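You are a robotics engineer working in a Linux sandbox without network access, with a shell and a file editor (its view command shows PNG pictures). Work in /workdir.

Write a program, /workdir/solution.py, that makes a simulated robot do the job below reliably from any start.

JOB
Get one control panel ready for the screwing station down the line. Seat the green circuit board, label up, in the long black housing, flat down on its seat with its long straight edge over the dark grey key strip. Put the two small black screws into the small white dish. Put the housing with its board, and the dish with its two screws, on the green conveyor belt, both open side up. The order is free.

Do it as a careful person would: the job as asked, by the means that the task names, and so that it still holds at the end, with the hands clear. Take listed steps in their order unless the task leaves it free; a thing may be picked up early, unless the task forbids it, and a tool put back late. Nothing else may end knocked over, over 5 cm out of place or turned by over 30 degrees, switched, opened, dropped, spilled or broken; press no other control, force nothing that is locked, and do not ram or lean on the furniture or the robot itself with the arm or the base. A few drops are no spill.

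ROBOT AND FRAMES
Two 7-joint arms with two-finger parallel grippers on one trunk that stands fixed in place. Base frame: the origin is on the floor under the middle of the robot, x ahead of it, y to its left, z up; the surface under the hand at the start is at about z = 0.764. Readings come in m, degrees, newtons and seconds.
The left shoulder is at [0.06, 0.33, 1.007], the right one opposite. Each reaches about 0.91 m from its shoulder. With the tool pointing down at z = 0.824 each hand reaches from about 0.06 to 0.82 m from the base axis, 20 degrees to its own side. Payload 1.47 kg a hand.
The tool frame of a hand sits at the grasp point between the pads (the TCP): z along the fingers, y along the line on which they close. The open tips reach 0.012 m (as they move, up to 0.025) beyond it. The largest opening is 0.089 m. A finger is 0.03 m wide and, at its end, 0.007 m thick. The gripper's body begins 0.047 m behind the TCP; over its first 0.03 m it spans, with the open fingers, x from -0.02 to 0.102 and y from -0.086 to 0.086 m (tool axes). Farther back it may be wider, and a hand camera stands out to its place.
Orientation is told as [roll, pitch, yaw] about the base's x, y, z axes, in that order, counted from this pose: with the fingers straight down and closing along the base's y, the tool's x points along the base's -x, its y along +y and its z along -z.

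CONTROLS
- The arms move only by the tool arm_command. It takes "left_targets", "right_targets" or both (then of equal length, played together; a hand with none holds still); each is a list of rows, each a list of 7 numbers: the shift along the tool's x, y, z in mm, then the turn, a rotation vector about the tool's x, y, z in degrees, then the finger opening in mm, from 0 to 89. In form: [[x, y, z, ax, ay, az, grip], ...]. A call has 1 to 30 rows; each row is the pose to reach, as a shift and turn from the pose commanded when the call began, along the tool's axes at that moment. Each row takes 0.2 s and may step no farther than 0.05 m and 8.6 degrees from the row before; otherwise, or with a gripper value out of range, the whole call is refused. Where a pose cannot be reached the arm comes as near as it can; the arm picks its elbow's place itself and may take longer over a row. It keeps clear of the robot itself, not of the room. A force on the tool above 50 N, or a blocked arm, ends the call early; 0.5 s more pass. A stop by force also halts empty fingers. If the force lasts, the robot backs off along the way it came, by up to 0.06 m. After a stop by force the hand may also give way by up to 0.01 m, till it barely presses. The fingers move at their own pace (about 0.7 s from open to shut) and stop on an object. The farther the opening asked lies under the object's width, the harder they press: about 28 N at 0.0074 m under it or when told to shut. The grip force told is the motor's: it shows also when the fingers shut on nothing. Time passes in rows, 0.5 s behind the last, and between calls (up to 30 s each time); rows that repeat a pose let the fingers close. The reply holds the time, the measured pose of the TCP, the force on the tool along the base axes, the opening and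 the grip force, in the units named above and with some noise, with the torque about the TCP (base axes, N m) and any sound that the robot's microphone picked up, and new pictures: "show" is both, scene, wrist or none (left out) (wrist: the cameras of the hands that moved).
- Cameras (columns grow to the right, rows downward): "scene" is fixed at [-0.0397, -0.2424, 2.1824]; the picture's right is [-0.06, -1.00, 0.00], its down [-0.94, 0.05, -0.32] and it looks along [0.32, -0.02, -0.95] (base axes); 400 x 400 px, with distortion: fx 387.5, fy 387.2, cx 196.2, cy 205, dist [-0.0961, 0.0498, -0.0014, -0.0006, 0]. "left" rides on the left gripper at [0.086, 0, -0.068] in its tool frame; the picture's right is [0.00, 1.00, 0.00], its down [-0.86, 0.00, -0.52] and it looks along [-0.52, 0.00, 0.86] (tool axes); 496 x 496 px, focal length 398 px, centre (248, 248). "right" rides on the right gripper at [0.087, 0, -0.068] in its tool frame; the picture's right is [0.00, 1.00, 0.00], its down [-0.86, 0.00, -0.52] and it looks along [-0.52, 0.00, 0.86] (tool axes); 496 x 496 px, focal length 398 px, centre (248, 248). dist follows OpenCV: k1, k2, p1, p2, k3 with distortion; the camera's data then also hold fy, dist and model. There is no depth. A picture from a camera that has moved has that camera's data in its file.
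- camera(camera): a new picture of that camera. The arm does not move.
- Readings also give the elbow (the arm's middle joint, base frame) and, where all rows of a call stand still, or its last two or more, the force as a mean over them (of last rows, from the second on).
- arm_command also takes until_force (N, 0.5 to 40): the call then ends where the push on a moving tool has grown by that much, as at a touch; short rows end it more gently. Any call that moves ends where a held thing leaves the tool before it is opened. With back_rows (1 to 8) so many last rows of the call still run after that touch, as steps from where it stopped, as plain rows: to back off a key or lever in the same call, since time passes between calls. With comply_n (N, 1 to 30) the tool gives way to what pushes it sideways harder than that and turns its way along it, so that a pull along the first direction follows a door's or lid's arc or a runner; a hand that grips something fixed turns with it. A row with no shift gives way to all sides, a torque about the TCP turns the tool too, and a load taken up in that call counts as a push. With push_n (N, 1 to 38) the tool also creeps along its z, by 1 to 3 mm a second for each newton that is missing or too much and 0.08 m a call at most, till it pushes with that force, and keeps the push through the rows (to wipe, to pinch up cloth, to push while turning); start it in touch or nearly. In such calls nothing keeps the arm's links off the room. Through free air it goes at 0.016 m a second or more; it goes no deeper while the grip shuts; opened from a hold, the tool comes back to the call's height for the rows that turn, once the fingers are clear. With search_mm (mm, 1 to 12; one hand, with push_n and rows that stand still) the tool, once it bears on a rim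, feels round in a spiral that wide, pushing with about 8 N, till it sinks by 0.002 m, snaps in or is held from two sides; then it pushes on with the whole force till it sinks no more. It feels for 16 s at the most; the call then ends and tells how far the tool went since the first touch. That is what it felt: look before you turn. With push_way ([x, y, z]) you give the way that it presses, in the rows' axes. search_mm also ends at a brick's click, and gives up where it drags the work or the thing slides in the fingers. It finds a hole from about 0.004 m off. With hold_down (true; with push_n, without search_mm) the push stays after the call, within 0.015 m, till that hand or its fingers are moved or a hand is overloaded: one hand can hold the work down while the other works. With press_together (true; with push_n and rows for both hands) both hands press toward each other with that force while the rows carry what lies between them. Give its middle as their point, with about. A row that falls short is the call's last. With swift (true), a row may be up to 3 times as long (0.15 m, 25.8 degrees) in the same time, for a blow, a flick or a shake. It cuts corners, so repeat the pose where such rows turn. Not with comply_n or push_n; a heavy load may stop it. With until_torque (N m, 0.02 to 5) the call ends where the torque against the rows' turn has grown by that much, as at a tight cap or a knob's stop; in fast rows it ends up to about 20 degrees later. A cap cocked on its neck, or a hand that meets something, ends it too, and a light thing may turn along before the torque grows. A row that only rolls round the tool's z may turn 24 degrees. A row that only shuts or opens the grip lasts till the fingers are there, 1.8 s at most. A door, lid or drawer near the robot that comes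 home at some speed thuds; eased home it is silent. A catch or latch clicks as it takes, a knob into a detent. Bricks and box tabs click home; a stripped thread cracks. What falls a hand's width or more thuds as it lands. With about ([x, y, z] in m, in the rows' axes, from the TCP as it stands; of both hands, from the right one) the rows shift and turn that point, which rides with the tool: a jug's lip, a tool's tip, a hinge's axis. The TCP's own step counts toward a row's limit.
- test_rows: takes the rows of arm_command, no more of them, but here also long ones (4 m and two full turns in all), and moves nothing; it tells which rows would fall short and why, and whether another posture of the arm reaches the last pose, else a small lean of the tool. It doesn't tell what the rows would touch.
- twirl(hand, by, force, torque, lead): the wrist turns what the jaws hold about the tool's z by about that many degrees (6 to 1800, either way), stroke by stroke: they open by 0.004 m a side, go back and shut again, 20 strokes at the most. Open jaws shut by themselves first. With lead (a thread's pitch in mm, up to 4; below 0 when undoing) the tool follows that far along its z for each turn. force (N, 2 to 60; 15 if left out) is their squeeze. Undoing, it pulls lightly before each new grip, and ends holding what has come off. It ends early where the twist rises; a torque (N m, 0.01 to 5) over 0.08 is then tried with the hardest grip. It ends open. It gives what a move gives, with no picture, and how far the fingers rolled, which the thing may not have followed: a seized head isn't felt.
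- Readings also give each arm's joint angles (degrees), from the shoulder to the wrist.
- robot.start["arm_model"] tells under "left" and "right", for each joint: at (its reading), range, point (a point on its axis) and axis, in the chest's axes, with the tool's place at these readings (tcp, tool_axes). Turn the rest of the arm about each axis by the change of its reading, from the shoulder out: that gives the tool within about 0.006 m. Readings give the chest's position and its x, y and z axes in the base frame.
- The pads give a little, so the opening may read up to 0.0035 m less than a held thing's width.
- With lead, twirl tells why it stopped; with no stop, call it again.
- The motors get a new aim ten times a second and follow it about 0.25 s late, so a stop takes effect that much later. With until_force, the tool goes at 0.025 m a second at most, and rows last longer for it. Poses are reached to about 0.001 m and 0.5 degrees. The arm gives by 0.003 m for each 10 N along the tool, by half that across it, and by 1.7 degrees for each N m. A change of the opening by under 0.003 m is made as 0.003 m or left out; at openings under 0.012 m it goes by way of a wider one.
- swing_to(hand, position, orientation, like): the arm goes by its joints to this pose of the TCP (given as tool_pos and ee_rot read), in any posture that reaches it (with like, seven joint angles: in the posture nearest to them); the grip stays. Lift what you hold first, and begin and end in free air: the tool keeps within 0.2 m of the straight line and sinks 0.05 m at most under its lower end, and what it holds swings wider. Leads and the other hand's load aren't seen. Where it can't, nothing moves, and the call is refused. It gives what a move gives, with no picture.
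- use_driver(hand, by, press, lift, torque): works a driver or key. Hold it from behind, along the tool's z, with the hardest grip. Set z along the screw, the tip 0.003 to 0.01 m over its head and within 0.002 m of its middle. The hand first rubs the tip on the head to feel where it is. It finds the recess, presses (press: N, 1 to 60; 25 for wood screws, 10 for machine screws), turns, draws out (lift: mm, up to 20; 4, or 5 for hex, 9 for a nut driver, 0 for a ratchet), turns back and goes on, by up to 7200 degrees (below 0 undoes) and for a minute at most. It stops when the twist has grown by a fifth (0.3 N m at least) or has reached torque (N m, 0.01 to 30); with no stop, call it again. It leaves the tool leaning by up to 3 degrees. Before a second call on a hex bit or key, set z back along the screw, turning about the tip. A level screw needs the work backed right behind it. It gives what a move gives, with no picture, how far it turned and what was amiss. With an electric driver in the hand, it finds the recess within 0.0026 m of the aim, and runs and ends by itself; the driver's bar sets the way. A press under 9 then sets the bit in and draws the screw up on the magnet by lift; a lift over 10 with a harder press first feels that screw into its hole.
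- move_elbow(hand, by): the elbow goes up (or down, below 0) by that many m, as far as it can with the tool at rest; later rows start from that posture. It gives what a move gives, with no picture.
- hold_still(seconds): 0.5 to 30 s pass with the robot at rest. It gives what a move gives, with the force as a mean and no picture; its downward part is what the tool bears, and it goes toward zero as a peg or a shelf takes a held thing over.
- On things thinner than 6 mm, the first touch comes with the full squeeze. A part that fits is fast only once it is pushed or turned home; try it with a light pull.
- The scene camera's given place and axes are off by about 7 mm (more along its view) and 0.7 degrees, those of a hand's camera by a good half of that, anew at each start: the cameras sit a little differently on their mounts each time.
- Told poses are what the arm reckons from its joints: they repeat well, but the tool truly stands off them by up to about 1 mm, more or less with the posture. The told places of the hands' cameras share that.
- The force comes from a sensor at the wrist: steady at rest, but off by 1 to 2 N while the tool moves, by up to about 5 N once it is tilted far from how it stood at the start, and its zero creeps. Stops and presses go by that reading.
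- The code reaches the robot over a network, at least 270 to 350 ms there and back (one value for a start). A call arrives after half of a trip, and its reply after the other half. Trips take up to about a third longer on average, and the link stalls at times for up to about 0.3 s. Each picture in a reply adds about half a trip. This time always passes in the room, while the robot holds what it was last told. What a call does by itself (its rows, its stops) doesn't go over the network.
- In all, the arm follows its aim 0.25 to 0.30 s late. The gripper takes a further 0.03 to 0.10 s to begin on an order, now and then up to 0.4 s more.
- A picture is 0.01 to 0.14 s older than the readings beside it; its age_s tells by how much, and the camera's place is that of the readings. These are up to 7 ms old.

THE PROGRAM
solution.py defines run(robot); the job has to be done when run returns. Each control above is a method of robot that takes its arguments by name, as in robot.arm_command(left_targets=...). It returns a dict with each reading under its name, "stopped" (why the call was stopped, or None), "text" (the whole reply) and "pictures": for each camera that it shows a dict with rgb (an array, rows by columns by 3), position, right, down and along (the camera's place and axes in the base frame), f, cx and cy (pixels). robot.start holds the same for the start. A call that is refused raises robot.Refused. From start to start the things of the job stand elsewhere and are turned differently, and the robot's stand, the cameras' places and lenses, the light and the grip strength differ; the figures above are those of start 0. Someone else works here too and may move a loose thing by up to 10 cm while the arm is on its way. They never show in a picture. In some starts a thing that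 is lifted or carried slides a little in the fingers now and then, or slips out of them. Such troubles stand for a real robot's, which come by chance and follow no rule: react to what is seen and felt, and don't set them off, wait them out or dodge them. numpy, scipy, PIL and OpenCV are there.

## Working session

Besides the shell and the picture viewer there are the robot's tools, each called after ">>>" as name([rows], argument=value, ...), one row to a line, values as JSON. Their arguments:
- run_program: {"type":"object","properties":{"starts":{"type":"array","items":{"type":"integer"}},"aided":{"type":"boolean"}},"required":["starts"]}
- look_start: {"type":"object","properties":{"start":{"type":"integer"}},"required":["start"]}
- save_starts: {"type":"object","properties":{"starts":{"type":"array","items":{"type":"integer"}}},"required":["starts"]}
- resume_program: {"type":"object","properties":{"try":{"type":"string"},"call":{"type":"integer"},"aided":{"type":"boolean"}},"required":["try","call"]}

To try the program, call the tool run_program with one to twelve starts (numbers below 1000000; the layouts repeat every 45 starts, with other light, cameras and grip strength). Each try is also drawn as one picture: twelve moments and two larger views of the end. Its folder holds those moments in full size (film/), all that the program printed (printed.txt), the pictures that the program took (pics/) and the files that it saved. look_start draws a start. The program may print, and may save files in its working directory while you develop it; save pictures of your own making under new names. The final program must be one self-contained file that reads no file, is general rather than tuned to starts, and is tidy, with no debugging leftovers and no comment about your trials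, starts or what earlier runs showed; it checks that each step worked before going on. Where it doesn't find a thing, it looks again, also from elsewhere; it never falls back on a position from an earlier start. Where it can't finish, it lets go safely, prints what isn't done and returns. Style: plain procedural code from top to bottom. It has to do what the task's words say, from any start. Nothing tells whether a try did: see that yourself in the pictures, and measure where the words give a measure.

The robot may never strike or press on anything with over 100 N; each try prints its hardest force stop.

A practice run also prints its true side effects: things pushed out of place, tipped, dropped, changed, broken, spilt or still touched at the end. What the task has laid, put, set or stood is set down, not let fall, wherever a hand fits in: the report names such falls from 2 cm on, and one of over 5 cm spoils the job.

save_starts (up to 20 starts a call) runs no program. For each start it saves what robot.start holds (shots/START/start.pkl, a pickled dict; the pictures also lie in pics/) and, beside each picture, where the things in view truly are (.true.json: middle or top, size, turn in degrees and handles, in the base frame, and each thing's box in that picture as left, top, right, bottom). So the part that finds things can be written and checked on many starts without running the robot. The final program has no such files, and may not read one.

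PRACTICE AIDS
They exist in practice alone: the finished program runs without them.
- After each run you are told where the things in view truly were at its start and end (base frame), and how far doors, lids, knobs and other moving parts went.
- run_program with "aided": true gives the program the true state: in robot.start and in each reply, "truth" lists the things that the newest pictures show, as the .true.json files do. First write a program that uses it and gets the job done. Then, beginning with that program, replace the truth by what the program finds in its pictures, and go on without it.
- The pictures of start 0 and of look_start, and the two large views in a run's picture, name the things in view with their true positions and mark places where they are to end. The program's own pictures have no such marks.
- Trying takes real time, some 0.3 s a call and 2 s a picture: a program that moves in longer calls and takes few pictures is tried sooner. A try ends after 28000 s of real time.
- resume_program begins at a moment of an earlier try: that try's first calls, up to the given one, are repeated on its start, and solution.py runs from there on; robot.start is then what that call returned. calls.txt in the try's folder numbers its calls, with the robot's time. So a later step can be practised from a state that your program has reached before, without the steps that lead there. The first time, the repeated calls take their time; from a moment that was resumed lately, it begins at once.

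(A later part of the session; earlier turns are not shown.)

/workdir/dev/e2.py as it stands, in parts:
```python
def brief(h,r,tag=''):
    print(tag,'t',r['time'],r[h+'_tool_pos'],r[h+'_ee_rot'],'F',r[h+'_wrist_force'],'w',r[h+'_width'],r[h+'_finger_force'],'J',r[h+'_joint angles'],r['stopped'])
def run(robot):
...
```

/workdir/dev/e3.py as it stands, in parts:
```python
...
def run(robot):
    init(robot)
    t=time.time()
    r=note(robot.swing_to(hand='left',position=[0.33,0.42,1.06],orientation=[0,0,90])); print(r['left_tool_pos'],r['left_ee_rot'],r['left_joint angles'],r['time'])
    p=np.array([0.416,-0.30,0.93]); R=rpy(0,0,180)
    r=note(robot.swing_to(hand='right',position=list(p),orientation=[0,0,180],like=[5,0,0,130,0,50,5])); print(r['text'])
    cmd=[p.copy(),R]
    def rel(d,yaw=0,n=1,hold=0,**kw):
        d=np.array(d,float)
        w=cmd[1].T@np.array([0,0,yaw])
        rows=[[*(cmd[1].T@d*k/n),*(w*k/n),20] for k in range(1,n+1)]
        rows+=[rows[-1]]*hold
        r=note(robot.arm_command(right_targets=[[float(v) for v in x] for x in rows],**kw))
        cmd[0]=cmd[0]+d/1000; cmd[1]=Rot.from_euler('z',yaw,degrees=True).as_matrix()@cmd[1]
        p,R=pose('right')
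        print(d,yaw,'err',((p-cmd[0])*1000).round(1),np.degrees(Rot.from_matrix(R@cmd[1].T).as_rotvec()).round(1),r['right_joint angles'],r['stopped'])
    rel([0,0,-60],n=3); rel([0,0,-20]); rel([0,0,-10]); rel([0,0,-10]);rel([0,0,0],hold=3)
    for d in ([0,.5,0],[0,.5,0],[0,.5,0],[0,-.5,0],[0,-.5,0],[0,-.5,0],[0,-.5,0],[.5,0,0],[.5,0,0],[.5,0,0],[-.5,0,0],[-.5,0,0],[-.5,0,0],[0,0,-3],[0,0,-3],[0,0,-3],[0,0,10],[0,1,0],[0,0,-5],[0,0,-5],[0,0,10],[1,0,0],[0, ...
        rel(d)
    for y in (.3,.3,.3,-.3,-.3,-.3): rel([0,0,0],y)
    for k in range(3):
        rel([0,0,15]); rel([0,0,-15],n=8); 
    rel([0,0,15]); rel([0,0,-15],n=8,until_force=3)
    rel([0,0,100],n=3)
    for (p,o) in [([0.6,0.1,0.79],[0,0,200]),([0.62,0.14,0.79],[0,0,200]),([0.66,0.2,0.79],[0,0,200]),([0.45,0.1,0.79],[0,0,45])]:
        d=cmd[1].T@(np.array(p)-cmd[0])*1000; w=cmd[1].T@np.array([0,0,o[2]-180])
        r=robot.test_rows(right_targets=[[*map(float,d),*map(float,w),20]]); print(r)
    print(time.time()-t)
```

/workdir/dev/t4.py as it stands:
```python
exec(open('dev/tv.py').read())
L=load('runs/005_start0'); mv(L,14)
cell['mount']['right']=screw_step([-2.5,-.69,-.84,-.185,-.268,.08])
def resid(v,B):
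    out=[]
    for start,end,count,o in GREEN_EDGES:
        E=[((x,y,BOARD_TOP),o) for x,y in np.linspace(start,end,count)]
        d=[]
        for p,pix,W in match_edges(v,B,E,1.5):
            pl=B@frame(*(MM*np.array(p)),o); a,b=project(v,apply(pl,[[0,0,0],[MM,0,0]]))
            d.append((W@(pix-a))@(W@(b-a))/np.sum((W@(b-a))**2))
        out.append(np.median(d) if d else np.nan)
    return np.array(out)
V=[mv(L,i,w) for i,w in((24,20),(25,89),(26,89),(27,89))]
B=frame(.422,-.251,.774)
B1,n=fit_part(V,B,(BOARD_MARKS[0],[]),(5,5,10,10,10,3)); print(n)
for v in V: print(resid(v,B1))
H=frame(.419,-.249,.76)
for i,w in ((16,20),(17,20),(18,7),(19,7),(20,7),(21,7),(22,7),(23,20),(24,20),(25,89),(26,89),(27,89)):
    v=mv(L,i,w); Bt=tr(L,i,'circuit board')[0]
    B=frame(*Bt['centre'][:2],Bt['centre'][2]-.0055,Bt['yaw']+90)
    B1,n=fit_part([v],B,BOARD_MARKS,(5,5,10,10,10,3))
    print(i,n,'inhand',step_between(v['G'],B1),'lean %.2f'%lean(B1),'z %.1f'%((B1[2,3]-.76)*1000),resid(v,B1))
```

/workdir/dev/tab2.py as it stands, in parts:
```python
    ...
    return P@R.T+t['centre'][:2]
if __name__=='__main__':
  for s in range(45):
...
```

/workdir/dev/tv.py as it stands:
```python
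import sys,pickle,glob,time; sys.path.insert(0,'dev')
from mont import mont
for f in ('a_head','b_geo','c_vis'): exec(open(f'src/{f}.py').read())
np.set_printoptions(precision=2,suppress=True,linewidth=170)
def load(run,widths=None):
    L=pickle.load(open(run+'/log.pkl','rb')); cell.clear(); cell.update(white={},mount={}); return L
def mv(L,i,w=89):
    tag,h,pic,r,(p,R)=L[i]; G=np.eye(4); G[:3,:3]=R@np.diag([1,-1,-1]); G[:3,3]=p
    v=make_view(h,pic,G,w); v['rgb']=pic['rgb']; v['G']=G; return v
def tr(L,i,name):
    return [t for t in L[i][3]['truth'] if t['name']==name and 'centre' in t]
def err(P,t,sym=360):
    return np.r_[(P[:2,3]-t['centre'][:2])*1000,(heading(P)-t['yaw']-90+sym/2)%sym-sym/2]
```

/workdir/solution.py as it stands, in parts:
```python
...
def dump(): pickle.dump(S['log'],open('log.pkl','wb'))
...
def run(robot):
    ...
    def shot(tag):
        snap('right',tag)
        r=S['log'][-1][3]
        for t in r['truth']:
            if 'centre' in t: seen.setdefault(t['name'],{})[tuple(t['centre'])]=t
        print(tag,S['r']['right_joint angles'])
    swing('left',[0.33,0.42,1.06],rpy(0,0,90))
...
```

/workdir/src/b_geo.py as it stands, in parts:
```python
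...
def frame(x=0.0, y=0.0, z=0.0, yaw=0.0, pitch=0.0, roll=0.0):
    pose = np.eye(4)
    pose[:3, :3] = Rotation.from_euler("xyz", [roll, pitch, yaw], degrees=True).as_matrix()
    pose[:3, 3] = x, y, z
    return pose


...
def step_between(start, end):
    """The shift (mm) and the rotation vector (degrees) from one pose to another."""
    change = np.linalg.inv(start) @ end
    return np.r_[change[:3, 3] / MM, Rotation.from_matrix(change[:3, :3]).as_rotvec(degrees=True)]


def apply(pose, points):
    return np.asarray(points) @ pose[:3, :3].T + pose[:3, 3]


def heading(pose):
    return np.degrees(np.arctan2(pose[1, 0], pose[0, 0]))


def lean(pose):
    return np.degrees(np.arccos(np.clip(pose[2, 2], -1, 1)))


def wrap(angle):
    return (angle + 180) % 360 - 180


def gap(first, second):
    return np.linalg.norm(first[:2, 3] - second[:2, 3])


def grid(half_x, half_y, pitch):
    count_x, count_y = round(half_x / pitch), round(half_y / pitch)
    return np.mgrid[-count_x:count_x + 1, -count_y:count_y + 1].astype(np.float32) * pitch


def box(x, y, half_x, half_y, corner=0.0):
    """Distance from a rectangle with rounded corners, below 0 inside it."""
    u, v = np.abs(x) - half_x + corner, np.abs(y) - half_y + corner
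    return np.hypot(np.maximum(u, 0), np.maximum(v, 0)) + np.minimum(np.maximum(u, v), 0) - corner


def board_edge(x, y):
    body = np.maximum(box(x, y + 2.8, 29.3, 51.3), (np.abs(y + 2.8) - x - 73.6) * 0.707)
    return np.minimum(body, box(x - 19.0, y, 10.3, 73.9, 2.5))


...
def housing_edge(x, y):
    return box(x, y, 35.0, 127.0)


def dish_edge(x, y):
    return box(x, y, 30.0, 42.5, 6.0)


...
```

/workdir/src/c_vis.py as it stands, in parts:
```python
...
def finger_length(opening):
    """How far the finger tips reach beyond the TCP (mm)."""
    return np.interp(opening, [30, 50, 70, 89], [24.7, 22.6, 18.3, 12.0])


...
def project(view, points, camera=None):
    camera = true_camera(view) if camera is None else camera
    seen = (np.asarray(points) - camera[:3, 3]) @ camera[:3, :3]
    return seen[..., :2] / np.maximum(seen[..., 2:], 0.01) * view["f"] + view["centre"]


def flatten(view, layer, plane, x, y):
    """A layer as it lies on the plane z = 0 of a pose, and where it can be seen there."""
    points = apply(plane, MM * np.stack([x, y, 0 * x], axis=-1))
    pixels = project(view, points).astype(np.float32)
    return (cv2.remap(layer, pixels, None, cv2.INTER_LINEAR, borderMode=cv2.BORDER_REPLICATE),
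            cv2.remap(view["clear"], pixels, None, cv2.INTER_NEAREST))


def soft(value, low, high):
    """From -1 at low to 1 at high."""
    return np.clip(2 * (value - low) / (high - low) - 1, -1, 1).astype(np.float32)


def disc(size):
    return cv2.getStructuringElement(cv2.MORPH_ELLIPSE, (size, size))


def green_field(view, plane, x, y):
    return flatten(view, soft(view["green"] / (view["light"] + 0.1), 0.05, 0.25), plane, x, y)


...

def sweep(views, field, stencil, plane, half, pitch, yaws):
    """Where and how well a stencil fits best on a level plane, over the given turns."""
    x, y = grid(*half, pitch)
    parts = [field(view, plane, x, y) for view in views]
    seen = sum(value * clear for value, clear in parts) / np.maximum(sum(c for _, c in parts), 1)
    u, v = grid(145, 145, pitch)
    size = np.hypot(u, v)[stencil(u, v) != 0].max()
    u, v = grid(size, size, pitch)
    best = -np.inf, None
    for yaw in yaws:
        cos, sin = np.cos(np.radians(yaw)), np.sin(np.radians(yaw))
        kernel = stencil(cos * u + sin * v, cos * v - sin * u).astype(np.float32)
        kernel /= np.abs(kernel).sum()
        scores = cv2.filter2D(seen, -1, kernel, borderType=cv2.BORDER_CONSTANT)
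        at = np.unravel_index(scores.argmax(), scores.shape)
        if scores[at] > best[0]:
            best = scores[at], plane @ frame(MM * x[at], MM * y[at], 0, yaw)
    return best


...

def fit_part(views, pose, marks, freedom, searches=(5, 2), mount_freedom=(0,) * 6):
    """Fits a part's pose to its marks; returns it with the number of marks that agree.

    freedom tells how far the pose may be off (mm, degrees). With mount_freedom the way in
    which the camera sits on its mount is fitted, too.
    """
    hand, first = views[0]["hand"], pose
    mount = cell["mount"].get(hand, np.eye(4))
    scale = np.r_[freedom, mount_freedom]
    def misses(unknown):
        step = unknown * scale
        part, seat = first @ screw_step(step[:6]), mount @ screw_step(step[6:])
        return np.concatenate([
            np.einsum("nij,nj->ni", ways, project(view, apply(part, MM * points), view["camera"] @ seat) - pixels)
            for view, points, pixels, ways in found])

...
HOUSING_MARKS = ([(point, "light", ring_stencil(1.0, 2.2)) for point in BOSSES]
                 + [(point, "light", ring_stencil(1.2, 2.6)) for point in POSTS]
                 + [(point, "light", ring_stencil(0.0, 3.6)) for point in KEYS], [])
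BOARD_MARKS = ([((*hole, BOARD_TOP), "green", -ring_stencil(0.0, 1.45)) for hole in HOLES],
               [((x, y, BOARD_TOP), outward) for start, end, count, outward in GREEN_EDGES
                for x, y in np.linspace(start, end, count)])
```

View /workdir/view/a.png

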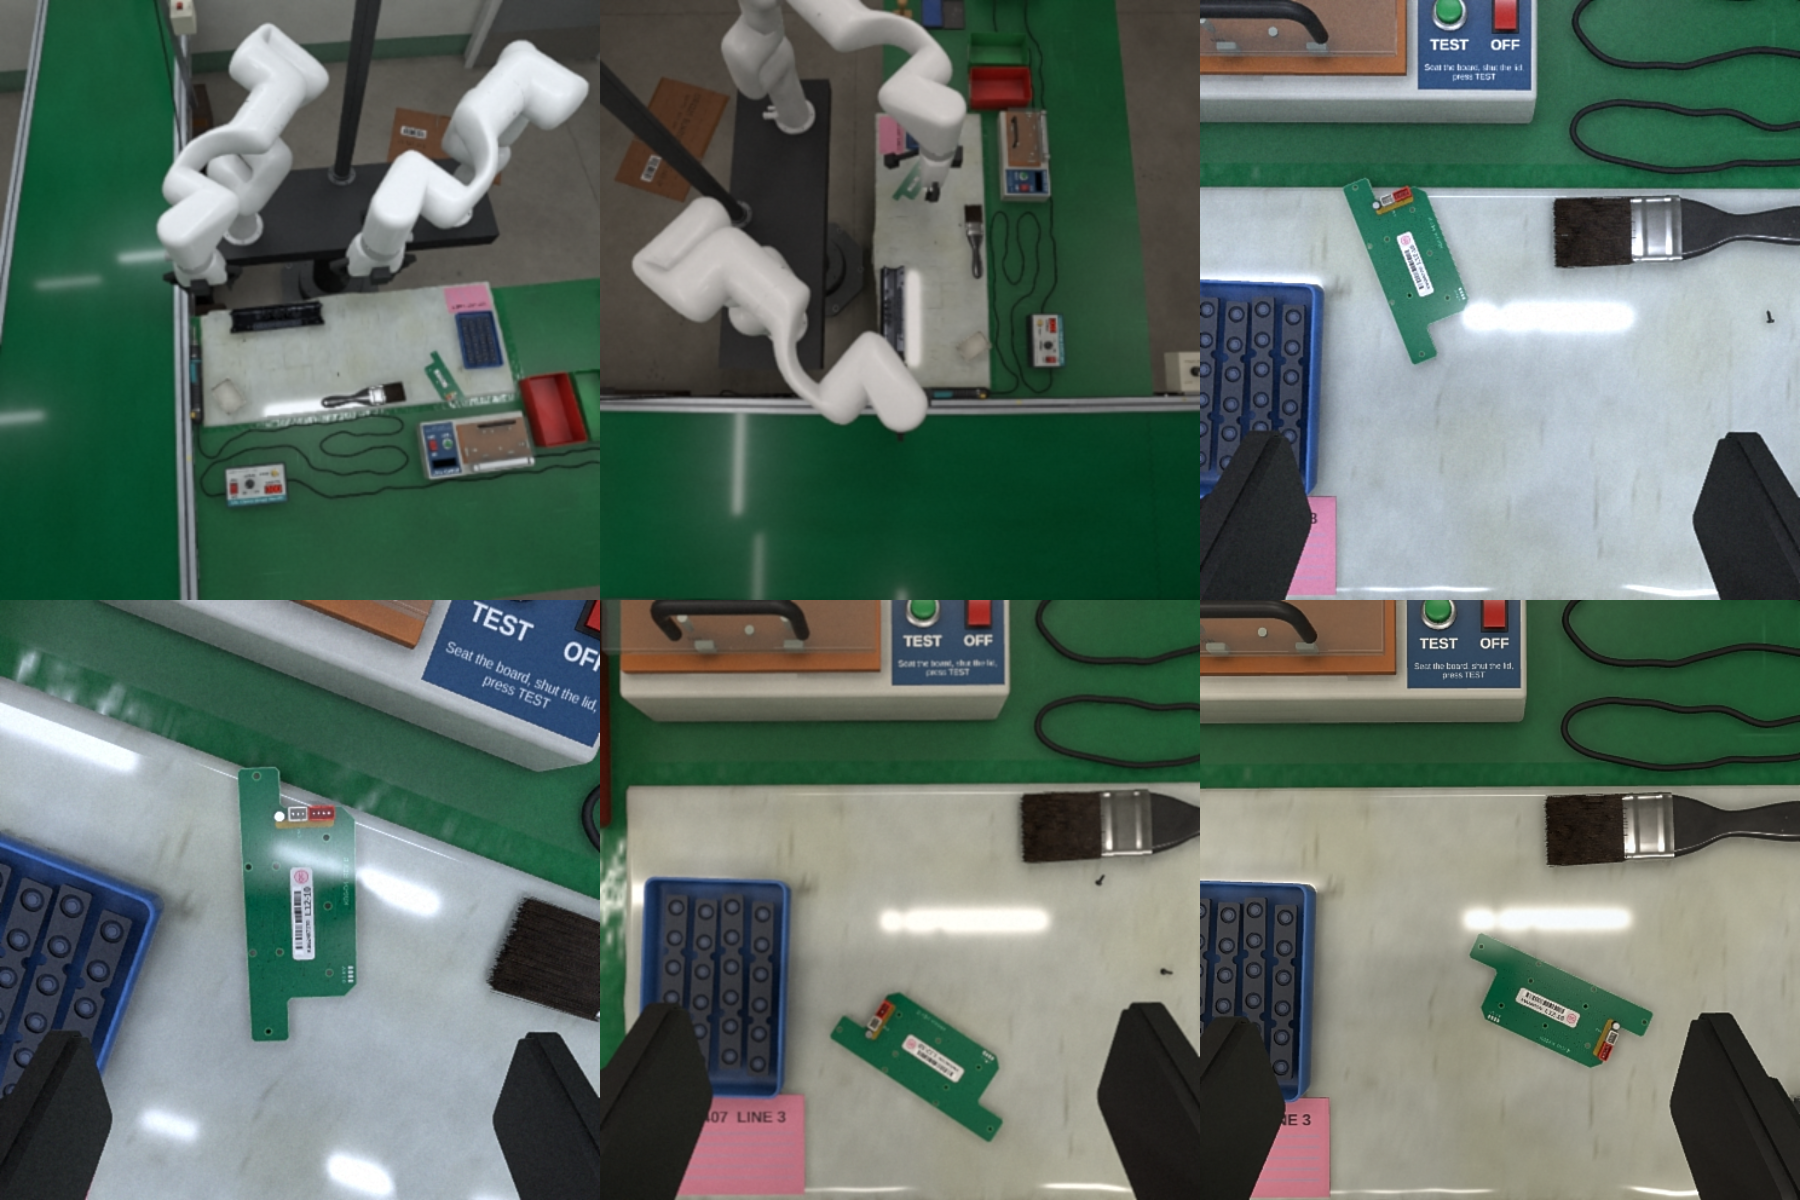

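```bash
cd /workdir; cat > src/a_head.py <<'E'
"""Gets one control panel and its two screws ready on the conveyor belt.

Poses are 4 x 4 matrices in the base frame, in metres. A hand's pose has its origin at the
TCP, z up into the wrist, x toward the hand's camera and y along the line on which the
fingers close. A part's pose has its origin under the part's middle, where it stands, and
y along its length. The shapes of the parts and the finger openings are in millimetres.
"""
import cv2
import numpy as np
from scipy.optimize import least_squares
from scipy.spatial.transform import Rotation

MM = 0.001
MAT_Z = 0.760
BELT_Z = 0.764
SAFE_Z = 0.90
CARRY = 0.042
ROUNDS = 8

SHOULDER = {"left": np.array([0.06, 0.33]), "right": np.array([0.06, -0.33])}
PARK = {"left": (0.33, 0.42, 1.06, -90), "right": (0.36, -0.55, 1.06, -30)}
REACH = 0.68
CAMERA_AT = np.array([0.086, 0.0, 0.068])
CAMERA_SLANT = 31.1
TOOL_SIGNS = np.array([1, -1, -1, 1, -1, -1])

# The housing has its key strip, and the board its long straight edge, on the side of +x.
BOSSES = [(21.7, -70.3, 14.6), (21.7, 67.8, 14.6), (13.6, -24.2, 14.6), (13.6, 22.2, 14.6),
          (28.3, -24.3, 14.6), (28.4, 22.3, 14.6), (-12.8, -38.3, 14.6), (-12.8, -2.3, 14.6),
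          (-12.8, 34.7, 14.6)]
POSTS = [(-16.9, -108.2, 28.6), (26.1, -119.1, 22.6), (25.7, -80.2, 29.8), (-13.8, 55.6, 30.6),
         (-13.8, 106.7, 30.4), (27.7, 78.6, 29.9), (27.7, 108.5, 28.0)]
KEYS = [(21.2, y, 11.1) for y in (-57.2, -34.5, -12.3, 10.5, 32.2, 54.6)]
SEAT_AT = np.array([1.7, 0.3, 12.0])
BOARD_TOP = 4.1
CONNECTOR_GRIP = np.array([-5.0, -50.5, 28.6])
HOLES = [(19.8, 67.9), (19.8, -70.2), (11.8, 22.3), (26.4, 22.3), (11.8, -24.4), (26.4, -24.4),
         (-14.8, 34.8), (-14.8, -2.3), (-14.8, -38.4)]
# Edges of the board and of its label: start, end, number of points, heading away from the green.
GREEN_EDGES = [((29.15, -68), (29.15, 68), 18, 0), ((-29.15, -42), (-29.15, 38), 11, 180),
               ((14, -73.75), (25, -73.75), 3, -90), ((14, 73.6), (25, 73.6), 3, 90),
               ((8.9, -68), (8.9, -62), 2, 180), ((8.9, 55), (8.9, 68), 3, 180),
               ((-18, 48.3), (2, 48.3), 4, 90), ((-7.1, -19), (-7.1, 23), 6, 0),
               ((4.75, -19), (4.75, 23), 6, 180), ((-3.5, -23.3), (1.2, -23.3), 2, 90),
               ((-3.5, 27.0), (1.2, 27.0), 2, -90)]
DISH_HEIGHT = 0.018
DISH_FLOOR = 0.0025

cell = {}


class Setback(Exception):
    """A step did not work out; it has to begin again with a new look."""
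E
python - <<'E'
s=open('/workdir/src/b_geo.py').read()
s=s.replace('''def grid(''','''def raised(pose, height):
    return frame(z=height) @ pose


def upright(pose, z):
    return frame(*pose[:2, 3], z, heading(pose))


def local(pose, points):
    """The x and y (mm) of points of the base frame in a pose's own axes."""
    inside = apply(np.linalg.inv(pose), points) / MM
    return inside[..., 0], inside[..., 1]


def grid(''')
s=s.replace('''def box(x''','''def spread(pose, x, y):
    """The reverse of local."""
    return apply(pose, MM * np.stack([x, y, 0 * x], axis=-1))


def box(x''',1)
s=s.replace('screw_step','shifted')
open('/workdir/src/b_geo.py','w').write(s)
s=open('/workdir/src/c_vis.py').read()
s=s.replace('screw_step','shifted')
s=s.replace('''    points = apply(plane, MM * np.stack([x, y, 0 * x], axis=-1))
    pixels = project(view, points).astype(np.float32)''','''    pixels = project(view, spread(plane, x, y)).astype(np.float32)''')
s=s.replace('''def sweep(''','''def mat_field(view, plane, x, y):
    return flatten(view, soft(view["light"] - 2 * view["tint"], 0.35, 0.55), plane, x, y)


def mosaic(views, field, plane, x, y):
    """The mean of a field over the views that see each point; 0 where none does."""
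    parts = [field(view, plane, x, y) for view in views]
    return sum(value * clear for value, clear in parts) / np.maximum(sum(clear for _, clear in parts), 1)


def sweep(''')
s=s.replace('''    parts = [field(view, plane, x, y) for view in views]
    seen = sum(value * clear for value, clear in parts) / np.maximum(sum(c for _, c in parts), 1)
''','''    seen = mosaic(views, field, plane, x, y)
''')
open('/workdir/src/c_vis.py','w').write(s)
E
sed -i 's/screw_step/shifted/g' dev/t3.py dev/t4.py
cat > src/d_find.py <<'E'


# ---------------------------------------------------------------- finding the things

def on_belt(pose, edge_of=None):
    """Whether a part's middle, or with its outline all of it, lies over the belt."""
    if edge_of is None:
        return pose[1, 3] < cell["belt_edge"]
    x, y = grid(40, 130, 5)
    return spread(pose, x, y)[edge_of(x, y) <= 0][:, 1].max() < cell["belt_edge"] - 0.015


def ground(pose):
    return BELT_Z if on_belt(pose) else MAT_Z


def find_belt_edge(view):
    """The y at which the wide green belt begins."""
    plane = frame(*view["camera"][:2, 3], BELT_Z)
    x, y = grid(60, 220, 2)
    green = (mosaic([view], green_field, plane, x + 100, y) > 0).mean(axis=0) > 0.5
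    width = np.argmin(np.r_[green, False])
    if not 100 < width < len(green):
        raise Setback("the edge of the belt is not in sight")
    return plane[1, 3] + MM * y[0, width]


def find_mat(views, plane, half):
    """The lowest and the highest x and y of the white mat."""
    x, y = grid(*half, 3)
    white = cv2.morphologyEx(np.uint8(mosaic(views, mat_field, plane, x, y) > 0), cv2.MORPH_OPEN, disc(15))
    count, labels, stats, _ = cv2.connectedComponentsWithStats(white)
    if count < 2:
        raise Setback("the mat is not in sight")
    points = spread(plane, x, y)[labels == 1 + stats[1:, cv2.CC_STAT_AREA].argmax()]
    return np.percentile(points[:, :2], [0.2, 99.8], axis=0)


def spot_board(views, near, half, pitch):
    score, pose = sweep(views, green_field, board_stencil, upright(near, near[2, 3] + MM * BOARD_TOP),
                        half, pitch, range(0, 360, 4))
    return raised(pose, -MM * BOARD_TOP) if score > 0.4 else None


def spot_housing(views, near, half, pitch):
    score, pose = sweep(views, dark_field, housing_stencil, upright(near, MAT_Z + 0.026),
                        half, pitch, range(-90, 90, 2))
    return upright(pose, ground(pose)) if score > 0.4 else None


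def spot_dish(views, near, half):
    score, pose = max((sweep([view], rim_field, dish_stencil, upright(near, ground(near) + DISH_HEIGHT),
                             half, 1, range(-90, 90, 3)) for view in views), key=lambda found: found[0])
    return upright(pose, ground(pose)) if score > 0.22 else None


def measure_board(views, near):
    """The board's whole pose, also where it lies askew, or None."""
    board = spot_board(views[:1], near, (170, 170), 1.5)
    if board is not None:
        board, agree = fit_part(views, board, BOARD_MARKS, (8, 8, 20, 10, 10, 4), (5, 3, 1.5))
        if agree >= 24 * len(views):
            return board
    return None


def without_green(view):
    return dict(view, clear=view["clear"] * (cv2.blur(view["green"], (3, 3)) < 0.1))


def measure_housing(views, near):
    """The housing's whole pose, with the key strip on the side of +x, or None."""
    housing = spot_housing(views, near, (220, 220), 1.5)
    if housing is not None:
        views = [without_green(view) for view in views]
        housing, agree = max((fit_part(views, housing @ frame(yaw=turn), HOUSING_MARKS, (8, 8, 8, 4, 4, 3), (7, 4, 2))
                              for turn in (0, 180)), key=lambda found: found[1])
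        if agree >= 4 * len(views):
            return housing
    return None


def is_seated(board, housing):
    if board is None:
        return False
    off = step_between(housing @ frame(*(MM * SEAT_AT)), board)
    return bool((np.abs(off) < (3.0, 3.0, 1.3, 1.0, 1.5, 2.0)).all())


def spot_screws(view, near, half):
    """Small black blobs on a plain ground: the pose of each, with x along it, and its area."""
    plane = frame(*near[:2, 3], ground(near) + 0.003)
    x, y = grid(half, half, 0.5)
    light, clear = flatten(view, view["light"], plane, x, y)
    plain = np.maximum(mat_field(view, plane, x, y)[0], green_field(view, plane, x, y)[0]) > 0
    around = cv2.morphologyEx(cv2.blur(light, (3, 3)), cv2.MORPH_CLOSE, disc(29))
    count, labels, stats, centres = cv2.connectedComponentsWithStats(np.uint8(light < 0.55 * around))
    ring = np.abs(np.hypot(*grid(12, 12, 0.5)) - 10.5) < 1.5
    screws = []
    for label in range(1, count):
        area = stats[label, cv2.CC_STAT_AREA] / 4
        column, row = np.round(centres[label]).astype(int)
        window = np.s_[max(row - 24, 0):row + 25, max(column - 24, 0):column + 25]
        if not 14 < area < 110 or stats[label, 2:4].max() > 48 or light[window].shape != ring.shape:
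            continue
        blob = labels[window] == label
        if not blob.any() or not clear[window][cv2.dilate(np.uint8(blob), disc(7)) > 0].all():
            continue
        black = np.percentile((light / around)[window][blob], 20) < 0.4
        if black and plain[window][ring & (clear[window] > 0)].mean() > 0.65:
            points = np.stack([x[window][blob], y[window][blob]], axis=1)
            along = np.linalg.eigh(np.cov(points.T))[1][:, 1]
            pose = plane @ frame(*(MM * points.mean(axis=0)), 0, np.degrees(np.arctan2(along[1], along[0])))
            screws.append((upright(pose, ground(pose)), area))
    return screws


def covers(part, edge_of, pose, margin):
    return part is not None and edge_of(*local(part, pose[:3, 3])) < margin


def loose_screws(views, scene):
    """The screws that lie neither in the dish nor where a closer look has shown none."""
    screws = []
    for view in views:
        for screw, area in spot_screws(view, view["camera"], 240):
            over_table = on_belt(screw) or screw[0, 3] > cell["mat"][0, 0] - 0.01
            taken = (covers(scene["dish"], dish_edge, screw, 0) or covers(scene["board"], board_edge, screw, 0)
                     or covers(scene["housing"], housing_edge, screw, -5))
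            if over_table and not taken and all(gap(screw, other) > 0.012 for other in screws + cell["no_screw"]):
                screws.append(screw)
    return screws


def screws_in(dish, view):
    """The screws in the dish; two that touch are told apart by their size."""
    return [screw for screw, area in spot_screws(view, dish, 70) if covers(dish, dish_edge, screw, -1)
            for _ in range(1 if area < 60 else 2)]


def room_map(views, near, half, dish, mine):
    """A function that tells how far (mm) points are from all that is no bare mat or belt.

    mine tells which points belong to the thing that is to be moved.
    """
    plane = frame(*near[:2, 3], ground(near))
    x, y = grid(*half, 1)
    points = spread(plane, x, y)
    bare = (mosaic(views, mat_field, plane, x, y) > 0) | (mosaic(views, green_field, plane, x, y) > 0)
    bare = cv2.medianBlur(np.uint8(bare), 3) > 0
    if dish is not None:
        bare &= dish_edge(*local(dish, points)) > 0
    room = cv2.distanceTransform(np.uint8(bare | mine(points)), cv2.DIST_L2, 5)

    def room_at(places):
        rows, columns = (np.clip(np.round(value + size).astype(int), 0, 2 * size)
                         for value, size in zip(local(plane, places), half))
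        return room[rows, columns]

    return room_at
E
cat > src/e_move.py <<'E'


# ---------------------------------------------------------------- moving the hands

def hand_pose(hand):
    roll, pitch, yaw = cell["reply"][hand + "_ee_rot"]
    return frame(*cell["reply"][hand + "_tool_pos"], yaw, pitch, roll) @ frame(yaw=180)


def width(hand):
    return cell["reply"][hand + "_width"] / MM


def bearing(hand, pose):
    x, y = pose[:2, 3] - SHOULDER[hand]
    return np.degrees(np.arctan2(y, x))


def radius(hand, pose):
    return np.linalg.norm(pose[:2, 3] - SHOULDER[hand])


def wrist_turn(hand, pose):
    """About how far the right wrist, or the left one the other way, is turned in a pose."""
    return wrap(bearing(hand, pose) - heading(pose))


def command(hand, poses, **options):
    """Sends a hand through up to 30 poses and returns why it was stopped, if it was."""
    here = hand_pose(hand)
    rows = [np.r_[step_between(here, pose) * TOOL_SIGNS, cell["opening"][hand]].tolist() for pose in poses]
    cell["reply"] = cell["robot"].arm_command(**{hand + "_targets": rows}, **options)
    return cell["reply"]["stopped"]


def grip(hand, opening):
    cell["opening"][hand] = opening
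    command(hand, [hand_pose(hand)] * 2)


def line(start, end, stride):
    step = step_between(start, end)
    count = int(np.ceil(max(np.linalg.norm(step[:3]) / stride, np.linalg.norm(step[3:]) / 6, 1)))
    return [start @ shifted(step * k / count) for k in range(1, count + 1)]


def move(hand, goal, stride=25):
    poses = line(hand_pose(hand), goal, stride)
    for first in range(0, len(poses), 30):
        stopped = command(hand, poses[first:first + 30])
        if stopped:
            raise Setback(f"the {hand} hand was stopped: {stopped}")
    off = step_between(hand_pose(hand), goal)
    if np.linalg.norm(off[:3]) > 8 or np.linalg.norm(off[3:]) > 4:
        raise Setback(f"the {hand} hand fell short of its goal")


def lower(hand, goal, beyond):
    """Lowers a hand to a touch, slowly near the goal; returns how far above it (mm) it ends."""
    for _ in range(2):
        here = hand_pose(hand)
        near = raised(goal, np.clip(here[2, 3] - goal[2, 3], -beyond, 0.004))
        stopped = command(hand, (line(here, near, 5) + line(near, raised(goal, -beyond), 1.5))[:30], until_force=4)
        height = (hand_pose(hand)[2, 3] - goal[2, 3]) / MM
        if not stopped or height < 1.5:
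            break
    return height


def fly(hand, goal, opening=89):
    """Takes an empty hand to a pose by way of a safe height, with the elbow up."""
    here = hand_pose(hand)
    if here[2, 3] < SAFE_Z - 0.01:
        move(hand, raised(here, SAFE_Z - here[2, 3]))
    if opening != cell["opening"][hand]:
        grip(hand, opening)
    above = raised(goal, max(SAFE_Z - goal[2, 3], 0))
    side = 1 if hand == "right" else -1
    posture = np.array([side * bearing(hand, goal), 0, 0, 120, 0, 60,
                        side * np.clip(wrist_turn(hand, goal), -160, 160)])
    angles = Rotation.from_matrix((above @ frame(yaw=180))[:3, :3]).as_euler("xyz", degrees=True)
    cell["reply"] = cell["robot"].swing_to(hand=hand, position=above[:3, 3].tolist(),
                                           orientation=angles.tolist(), like=posture.tolist())
    if cell["reply"]["stopped"]:
        raise Setback(f"the {hand} hand was stopped: {cell['reply']['stopped']}")
    if goal[2, 3] < SAFE_Z:
        move(hand, goal)


def park(hand):
    fly(hand, frame(*PARK[hand]))


def look(hand):
    command(hand, [hand_pose(hand)], show="wrist")
    return make_view(hand, cell["reply"]["pictures"][hand], hand_pose(hand), width(hand))


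def look_at(hand, target, distance, turn=0, tilt=0):
    """A picture of a place from above; near the shoulder and far from it the view has to slant."""
    tilt = max(tilt, min(200 * (0.47 - radius(hand, target)), CAMERA_SLANT))
    sight = frame(*target[:3, 3], bearing(hand, target) + turn, tilt) @ frame(z=distance)
    fly(hand, sight @ frame(pitch=-CAMERA_SLANT) @ frame(*-CAMERA_AT))
    return look(hand)


def look_around(hand, target):
    return [look_at(hand, target, 0.25, turn, tilt) for turn, tilt in ((0, 0), (-75, 20), (75, 20))]


def holds(hand):
    return hand in cell["held"] and width(hand) > cell["opening"][hand] + 1.5


def take(hand, opening, least, most, name):
    """Shuts the fingers on a thing of a known width and lifts it."""
    release = cell["opening"][hand]
    grip(hand, opening)
    if not least < width(hand) < most:
        grip(hand, release)
        raise Setback(f"the fingers did not get hold of the {name}")
    cell["held"][hand] = {"name": name, "release": release, "from": hand_pose(hand), "way": []}


def carry(hand, goal):
    """Moves a held thing on a straight line, turning it the way that the wrist has room for."""
    here = hand_pose(hand)
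    cell["held"][hand]["way"].append(here)
    wrist = cell["reply"][hand + "_joint angles"][6] * (1 if hand == "right" else -1)
    wrist += bearing(hand, goal) - bearing(hand, here)
    turn = min(wrap(heading(goal) - heading(here)) + np.array([0, -360, 360]), key=lambda by: abs(wrist - by))
    legs = int(abs(turn) // 120) + 1
    for share in np.arange(1, legs) / legs:
        move(hand, frame(*(here[:3, 3] + share * (goal[:3, 3] - here[:3, 3])), heading(here) + share * turn))
    move(hand, goal)
    if not holds(hand):
        raise Setback(f"the {cell['held'][hand]['name']} slipped out of the fingers")


def release(hand, opening=None):
    """Opens the fingers and draws them straight back."""
    held = cell["held"].pop(hand)
    grip(hand, held["release"] if opening is None else opening)
    move(hand, hand_pose(hand) @ frame(z=0.04), stride=12)


def put_back(hand):
    """After a setback: sets down what the hand still holds, where it was taken if that works."""
    if holds(hand):
        rest = cell["held"][hand]["from"]
        try:
            for pose in cell["held"][hand]["way"][:0:-1]:
                carry(hand, pose)
        except (Setback, cell["robot"].Refused) as trouble:
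            print("On the way back:", trouble)
        lower(hand, raised(hand_pose(hand), rest[2, 3] - hand_pose(hand)[2, 3]), 0.02)
        release(hand)
    cell["held"].pop(hand, None)
E
cat > src/f_steps.py <<'E'


# ---------------------------------------------------------------- looking the work over

def survey(attempt):
    """Looks over the belt and the mat, from other places at each attempt."""
    shift_x, shift_y = [(0, 0), (0.04, -0.06), (-0.04, 0.05)][attempt % 3]
    views = []
    for x, y in ((0.55, -0.11), (0.55, 0.11), (0.55, -0.33), (0.40, -0.70)):
        place = frame(x + shift_x, y + shift_y, MAT_Z)
        views.append(look_at("right", place, 0.38, turn=-bearing("right", place)))
    middle, half = frame(0.50, -0.31, MAT_Z), (330, 650)
    if "mat" not in cell:
        cell["belt_edge"], cell["mat"] = find_belt_edge(views[-1]), find_mat(views, middle, half)
    scene = {"views": views, "housing": spot_housing(views, middle, half, 2), "seated": False,
             "board": spot_board(views, middle, half, 2)}
    if scene["housing"] is not None:
        inspect_panel(scene)
    scene["dish"] = spot_dish(views, middle, half)
    scene["screws"] = loose_screws(views, scene)
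    return scene


def calibrate(views, pose, marks, agree_needed):
    """Fits the way in which a camera sits on its mount to views of a part that lies flat."""
    hand = views[0]["hand"]
    pose, agree = fit_part(views, upright(pose, ground(pose)), marks, (8, 8, 0.3, 0.05, 0.05, 2), (8, 5, 2),
                           mount_freedom=(4, 4, 8, 0.4, 0.4, 0.4))
    if agree < agree_needed:
        cell["mount"].pop(hand, None)
        raise Setback(f"the views of the {hand} camera do not agree")
    return pose


def inspect_panel(scene):
    """Measures the housing closely, and the board if it lies in or on it."""
    views = look_around("right", raised(scene["housing"], 0.015))
    if "right" not in cell["mount"]:
        housing = measure_housing(views[:1], scene["housing"])
        if housing is None:
            raise Setback("the housing does not show clearly")
        scene["housing"] = calibrate(views, housing, HOUSING_MARKS, 25)
    housing = measure_housing(views, scene["housing"])
    if housing is None:
        raise Setback("the housing does not show clearly")
    scene["housing"] = housing
    board = measure_board(views, housing @ frame(*(MM * SEAT_AT)))
    if board is not None:
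        scene["board"] = board
    scene["seated"] = is_seated(board, housing)


def inspect_dish(scene):
    """Measures the dish closely and counts its screws; returns the view."""
    for _ in range(3):
        view = look_at("right", scene["dish"], 0.27)
        dish = spot_dish([view], scene["dish"], (170, 170))
        if dish is None:
            break
        moved, scene["dish"] = gap(dish, scene["dish"]), dish
        if moved < 0.03:
            scene["in_dish"] = screws_in(dish, view)
            return view
    raise Setback("the dish does not show clearly")


def finger_room(room_at, grasp, opening):
    """How much room (mm) the open fingers have at a grasp."""
    x, y = grid(15, 5, 2.5)
    return min(room_at(spread(grasp, x, side * (y + opening / 2 + 5))).min() for side in (-1, 1))


# ---------------------------------------------------------------- the panel

def pick_board(hand, board):
    """Lifts the board by its connector; returns its pose in the hand."""
    for _ in range(3):
        fly(hand, board @ frame(*(MM * CONNECTOR_GRIP)) @ frame(z=0.07), 22)
        seen = measure_board([look(hand)], board)
        if seen is None:
            raise Setback("the board is not where it was")
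        off, board = step_between(board, seen), seen
        if np.linalg.norm(off[:3]) < 15 and np.linalg.norm(off[3:]) < 15:
            break
    if lean(board) < 2 and board[2, 3] < ground(board) + 0.004:
        board = upright(board, ground(board))
    grasp = board @ frame(*(MM * CONNECTOR_GRIP))
    move(hand, grasp @ frame(z=0.025))
    move(hand, grasp @ frame(z=0.012))
    if lower(hand, grasp, 0.003) > 3.5:
        raise Setback("the fingers did not get down beside the connector")
    move(hand, hand_pose(hand) @ frame(z=0.001))
    take(hand, 0, 4.5, 10, "board")
    held = np.linalg.inv(hand_pose(hand)) @ board
    carry(hand, raised(upright(board, ground(board)), CARRY + max(board[2, 3] - ground(board) - 0.03, 0))
          @ np.linalg.inv(held))
    return board_in_hand(hand, look(hand), held)


def board_in_hand(hand, view, held):
    here = hand_pose(hand)
    board, agree = fit_part([view], here @ held, BOARD_MARKS, (5, 2, 5, 4, 8, 3), (6, 3, 1.5))
    if agree < 20:
        board = measure_board([view], here @ held)
    if board is None:
        raise Setback("the board does not show in the fingers")
    return np.linalg.inv(here) @ board


def bring_board_nearer(scene):
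    """The left hand lays the board on a free part of the mat that the right one reaches."""
    board = scene["board"]
    room_at = room_map(scene["views"], frame(*cell["mat"].mean(axis=0)), (200, 440), scene["dish"],
                       lambda points: board_edge(*local(board, points)) < 10)
    x, y = grid(28, 72, 4)
    low, high = cell["mat"]
    best, spot = 8.0, None
    for at_x in np.arange(low[0] + 0.09, high[0] - 0.05, 0.015):
        for at_y in np.arange(low[1] + 0.09, high[1] - 0.09, 0.015):
            for turn in range(-90, 91, 30):
                place = frame(at_x, at_y, MAT_Z, heading(board) + turn)
                grasp = place @ frame(*(MM * CONNECTOR_GRIP))
                if all(radius(hand, grasp) < REACH - 0.04 and abs(wrist_turn(hand, grasp)) < 155 for hand in SHOULDER):
                    worth = min(room_at(spread(place, x, y)).min(), 35) - 10 * gap(place, board) - abs(turn) / 60
                    if worth > best:
                        best, spot = worth, place
    if spot is None:
        raise Setback("there is no free place for the board")
    park("right")
    views = look_around("left", board)
    board = measure_board(views[:1], board)
    if board is None:
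        raise Setback("the board is not where it was")
    if "left" not in cell["mount"]:
        board = calibrate(views, board, BOARD_MARKS, 100)
    goal = spot @ np.linalg.inv(pick_board("left", board))
    carry("left", raised(goal, CARRY))
    lower("left", goal, 0.01)
    release("left")
    park("left")
    scene["board"] = spot


def seat_board(scene):
    if scene["board"] is None:
        raise Setback("the board is not in sight")
    if radius("right", scene["board"] @ frame(*(MM * CONNECTOR_GRIP))) > REACH:
        bring_board_nearer(scene)
    held, housing = pick_board("right", scene["board"]), scene["housing"]
    for nudge_x, nudge_y in ((0, 0), (-0.8, 0.6), (-0.8, -0.6), (0, 1.2)):
        seat = frame(*(MM * (SEAT_AT + (nudge_x, nudge_y, 0))))
        # Held a little to the side, the board leaves the key strip in sight.
        carry("right", housing @ seat @ frame(-0.012, 0, 0.029) @ np.linalg.inv(held))
        view = look("right")
        held = board_in_hand("right", view, held)
        housing, agree = fit_part([without_green(view)], housing, HOUSING_MARKS, (3, 3, 0.5, 0.1, 0.1, 1), (4, 2))
        if agree < 6:
            raise Setback("the housing is not where it was")
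        goal = housing @ seat @ np.linalg.inv(held)
        for height in (0.026, 0.021, 0.016):
            move("right", raised(goal, height))
        lower("right", goal, 0.004)
        held = board_in_hand("right", look("right"), held)
        if is_seated(hand_pose("right") @ held, housing):
            release("right")
            inspect_panel(scene)
            if not scene["seated"]:
                raise Setback("the board does not lie flat on its seat")
            return
        move("right", raised(hand_pose("right"), 0.026), stride=10)
    raise Setback("the board does not go down on its seat")


def set_on_belt(part, place):
    """Carries the held part past the front of the screwdriver and sets it down on the belt."""
    held = np.linalg.inv(part) @ hand_pose("right")
    lane, z = cell["mat"][0, 0] + 0.05, MAT_Z + CARRY
    carry("right", raised(upright(part, z), max(part[2, 3] - MAT_Z - 0.01, 0)) @ held)
    if not on_belt(part):
        carry("right", frame(lane, max(part[1, 3], cell["belt_edge"] + 0.22), z, heading(place)) @ held)
        carry("right", frame(lane, place[1, 3], z, heading(place)) @ held)
    carry("right", upright(place, z) @ held)
    if lower("right", place @ held, 0.012) > 20:
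        raise Setback("something is in the way on the belt")
    release("right")


def place_on_belt(part, grasp, places, other):
    """The first of the places (x, depth into the belt) that keeps clear of the other part."""
    turn = min((0, 180), key=lambda yaw: abs(wrap(yaw + heading(grasp) - heading(part) + 20)) + abs(wrap(yaw - heading(part))))
    poses = [frame(x, cell["belt_edge"] - depth, BELT_Z, turn) for x, depth in places]
    if other is None or not on_belt(other):
        return poses[0]
    return max(poses, key=lambda pose: min(abs(pose[0, 3] - other[0, 3]), 0.13))


def ship_housing(scene):
    housing = scene["housing"]
    view = look_at("right", housing, 0.27)
    room_at = room_map([view], housing, (150, 150), scene["dish"],
                       lambda points: housing_edge(*local(housing, points)) < 4)
    grasp = max((housing @ frame(0, MM * along, 0.024, turn) for along in range(-24, 25, 8) for turn in (-90, 90)),
                key=lambda pose: min(finger_room(room_at, pose, 82), 5) - 100 * gap(pose, housing)
                - abs(wrist_turn("right", pose) - 20) / 100)
    fly("right", grasp @ frame(z=0.09), 82)
    seen = spot_housing([look("right")], housing, (150, 150), 1.5)
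    if seen is None or abs(local(housing, seen[:3, 3])[0]) > 8 or abs(wrap(2 * (heading(seen) - heading(housing)))) > 10:
        raise Setback("the housing is not where it was")
    move("right", grasp @ frame(z=0.035))
    height = lower("right", grasp, 0)
    if height > 13:
        raise Setback("the fingers did not get down beside the housing")
    if height > 2:
        move("right", hand_pose("right") @ frame(z=0.004))
    take("right", 50, 65, 74, "housing")
    place = place_on_belt(housing, grasp, [(0.30, 0.18), (0.44, 0.18), (0.18, 0.18)], scene["dish"])
    set_on_belt(housing, place)
    scene["housing"] = place


def do_panel(scene):
    if scene["housing"] is None:
        raise Setback("the housing is not in sight")
    if not scene["seated"]:
        seat_board(scene)
    if not on_belt(scene["housing"], housing_edge) or lean(scene["housing"]) > 3:
        ship_housing(scene)


# ---------------------------------------------------------------- the screws

def nearest_screw(view, near, dish, within):
    screws = [screw for screw, _ in spot_screws(view, near, within + 20)
              if gap(screw, near) < MM * within and not covers(dish, dish_edge, screw, 0)]
    return min(screws, key=lambda screw: gap(screw, near), default=None)


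def pick_screw(screw, dish):
    view = look_at("right", screw, 0.27)
    seen = nearest_screw(view, screw, dish, 20)
    if seen is None:
        cell["no_screw"].append(screw)
        raise Setback("a screw is not where it was")
    room_at = room_map([view], seen, (80, 80), dish, lambda points: np.hypot(*local(seen, points)) < 8)
    grasps = [(frame(MM * along, 0, MM * finger_length(18), 0), turn) for along in (0, -4, 4, -8, 8)
              for turn in range(0, 360, 10)]
    offset, turn = max(grasps, key=lambda grasp: (
        min(finger_room(room_at, seen @ frame(yaw=grasp[1]) @ grasp[0], 18), 10)
        - 200 * abs(grasp[0][0, 3]) - abs(wrap(2 * grasp[1])) / 50
        - max(abs(wrist_turn("right", seen @ frame(yaw=grasp[1]))) - 90, 0) / 10))
    grasp = seen @ frame(yaw=turn) @ offset
    fly("right", raised(grasp, 0.05), 18)
    again = nearest_screw(look("right"), seen, dish, 6)
    if again is None:
        raise Setback("a screw is not where it was")
    grasp[:2, 3] += again[:2, 3] - seen[:2, 3]
    move("right", raised(grasp, 0.03))
    if lower("right", grasp, 0.005) > 3:
        raise Setback("the fingers did not get down beside the screw")
    take("right", 0, 1.8, 12, "screw")
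    carry("right", raised(grasp, CARRY))


def drop_pose(dish, inside):
    """Where the fingers go in the dish: along it, at the end away from the screws in it."""
    end = max((dish @ frame(0, side * 0.015, DISH_FLOOR + MM * finger_length(12)) for side in (-1, 1)),
              key=lambda pose: min([gap(pose, screw) for screw in inside] + [1]))
    return min((end @ frame(yaw=turn) for turn in (-90, 90)), key=lambda pose: abs(wrist_turn("right", pose)))


def put_screw_in_dish(screw, scene):
    pick_screw(screw, scene["dish"])
    dish = scene["dish"]
    goal = drop_pose(dish, scene["in_dish"])
    # From a step back the camera sees the whole dish beyond the fingers.
    carry("right", goal @ frame(-0.025, 0, CARRY - DISH_FLOOR))
    seen = spot_dish([look("right")], dish, (100, 100))
    if seen is None or gap(seen, dish) > 0.008 or abs(wrap(2 * (heading(seen) - heading(dish)))) > 16:
        raise Setback("the dish is not where it was")
    goal[:2, 3] += seen[:2, 3] - dish[:2, 3]
    carry("right", raised(goal, 0.025))
    if lower("right", goal, 0.004) > 8:
        raise Setback("the fingers did not get down into the dish")
    move("right", raised(hand_pose("right"), 0.0015))
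    release("right", 13)
    count = len(scene["in_dish"])
    inspect_dish(scene)
    if len(scene["in_dish"]) <= count:
        raise Setback("the screw is not in the dish")


def ship_dish(scene):
    view = inspect_dish(scene)
    dish = scene["dish"]
    room_at = room_map([view], dish, (100, 100), None, lambda points: dish_edge(*local(dish, points)) < 4)
    grasp = max((dish @ frame(0, MM * along, 0.0235, turn) for along in range(-15, 16, 5) for turn in (-90, 90)),
                key=lambda pose: min(finger_room(room_at, pose, 72), 8) - 200 * gap(pose, dish)
                - abs(wrist_turn("right", pose)) / 100)
    fly("right", raised(grasp, 0.06), 72)
    seen = spot_dish([look("right")], dish, (100, 100))
    if seen is None or gap(seen, dish) > 0.006 or abs(wrap(2 * (heading(seen) - heading(dish)))) > 14:
        raise Setback("the dish is not where it was")
    grasp[:2, 3] += seen[:2, 3] - dish[:2, 3]
    move("right", raised(grasp, 0.025))
    height = lower("right", grasp, 0)
    if height > 7:
        raise Setback("the fingers did not get down beside the dish")
    if height > 2:
        move("right", raised(hand_pose("right"), 0.003))
    take("right", 45, 55, 64, "dish")
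    place = place_on_belt(dish, grasp, [(0.44, 0.11), (0.30, 0.11), (0.54, 0.11), (0.18, 0.11)], scene["housing"])
    set_on_belt(dish, place)
    scene["dish"] = place


def do_screws(scene):
    if scene["dish"] is None:
        raise Setback("the dish is not in sight")
    if "in_dish" not in scene:
        inspect_dish(scene)
    for screw in scene["screws"]:
        if len(scene["in_dish"]) < 2:
            put_screw_in_dish(screw, scene)
    if len(scene["in_dish"]) < 2:
        raise Setback("a screw is not in sight")
    if not on_belt(scene["dish"], dish_edge):
        ship_dish(scene)


# ---------------------------------------------------------------- the whole job

def still_to_do(scene):
    housing, dish = scene["housing"], scene["dish"]
    if dish is not None:
        inspect_dish(scene)
        dish = scene["dish"]
    checks = {"the board is not seated in the housing": scene["seated"],
              "the housing is not on the belt":
                  housing is not None and on_belt(housing, housing_edge) and lean(housing) <= 3,
              "the two screws are not in the dish": len(scene.get("in_dish", [])) >= 2,
              "the dish is not on the belt": dish is not None and on_belt(dish, dish_edge)}
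    return [words for words, done in checks.items() if not done]


def attempt(step, *arguments):
    """Runs a step; after a setback the hands are emptied. Returns its result or None."""
    try:
        return step(*arguments)
    except (Setback, cell["robot"].Refused) as trouble:
        print("Setback:", trouble)
    for hand in list(cell["held"]):
        try:
            put_back(hand)
        except (Setback, cell["robot"].Refused) as trouble:
            print("While letting go:", trouble)
    return None


def run(robot):
    cell.clear()
    cell.update(robot=robot, reply=robot.start, opening={"left": 89, "right": 89}, held={},
                white={}, mount={}, no_screw=[])
    undone = ["nothing could be made out"]
    attempt(park, "right")
    for number in range(ROUNDS + 1):
        attempt(park, "left")
        scene = attempt(survey, number)
        left = None if scene is None else attempt(still_to_do, scene)
        if left is None:
            continue
        undone = left
        if not undone or number == ROUNDS:
            break
        attempt(do_panel, scene)
        attempt(park, "left")
        attempt(do_screws, scene)
    attempt(park, "right")
    print("Not done: " + "; ".join(undone) if undone else "The panel and its screws are on the belt.")
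E
cat > dev/dbg.py <<'E'


# ======== development wrapper ========
import pickle, time, traceback
np.set_printoptions(precision=2, suppress=True, linewidth=200)
LOG=[]; TXT=[]
def say(*a): TXT.append('%6.1f '%cell['reply'].get('time',0)+' '.join(str(x) for x in a))
def short(v):
    if isinstance(v,np.ndarray) and v.shape==(4,4): return '<%.1f %.1f %.1f h%.1f l%.1f>'%(*(v[:3,3]*1000),heading(v),lean(v))
    if isinstance(v,dict): return '{view}' if 'camera' in v else '{..}'
    if isinstance(v,(list,tuple)): return '['+' '.join(short(x) for x in v[:6])+']' if len(v)<9 else '[..]'
    if isinstance(v,(float,np.floating)): return '%.3g'%v
    if callable(v): return getattr(v,'__name__','f')
    return str(v)
def traced(name,args=True,res=True):
    f=globals()[name]
    def g(*a,**k):
        if not res: say('>>',name,*([short(x) for x in a] if args else []))
        try: r=f(*a,**k)
        except Exception as e:
            say('!!',name,repr(e)[:300]); raise
        if res: say('  ',name,*([short(x) for x in a] if args else []),'->',short(r))
        return r
    g.__name__=name; globals()[name]=g
for n in ('fit_part','sweep','spot_screws','screws_in','loose_screws','find_belt_edge','find_mat'): traced(n,False)
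traced('lower')
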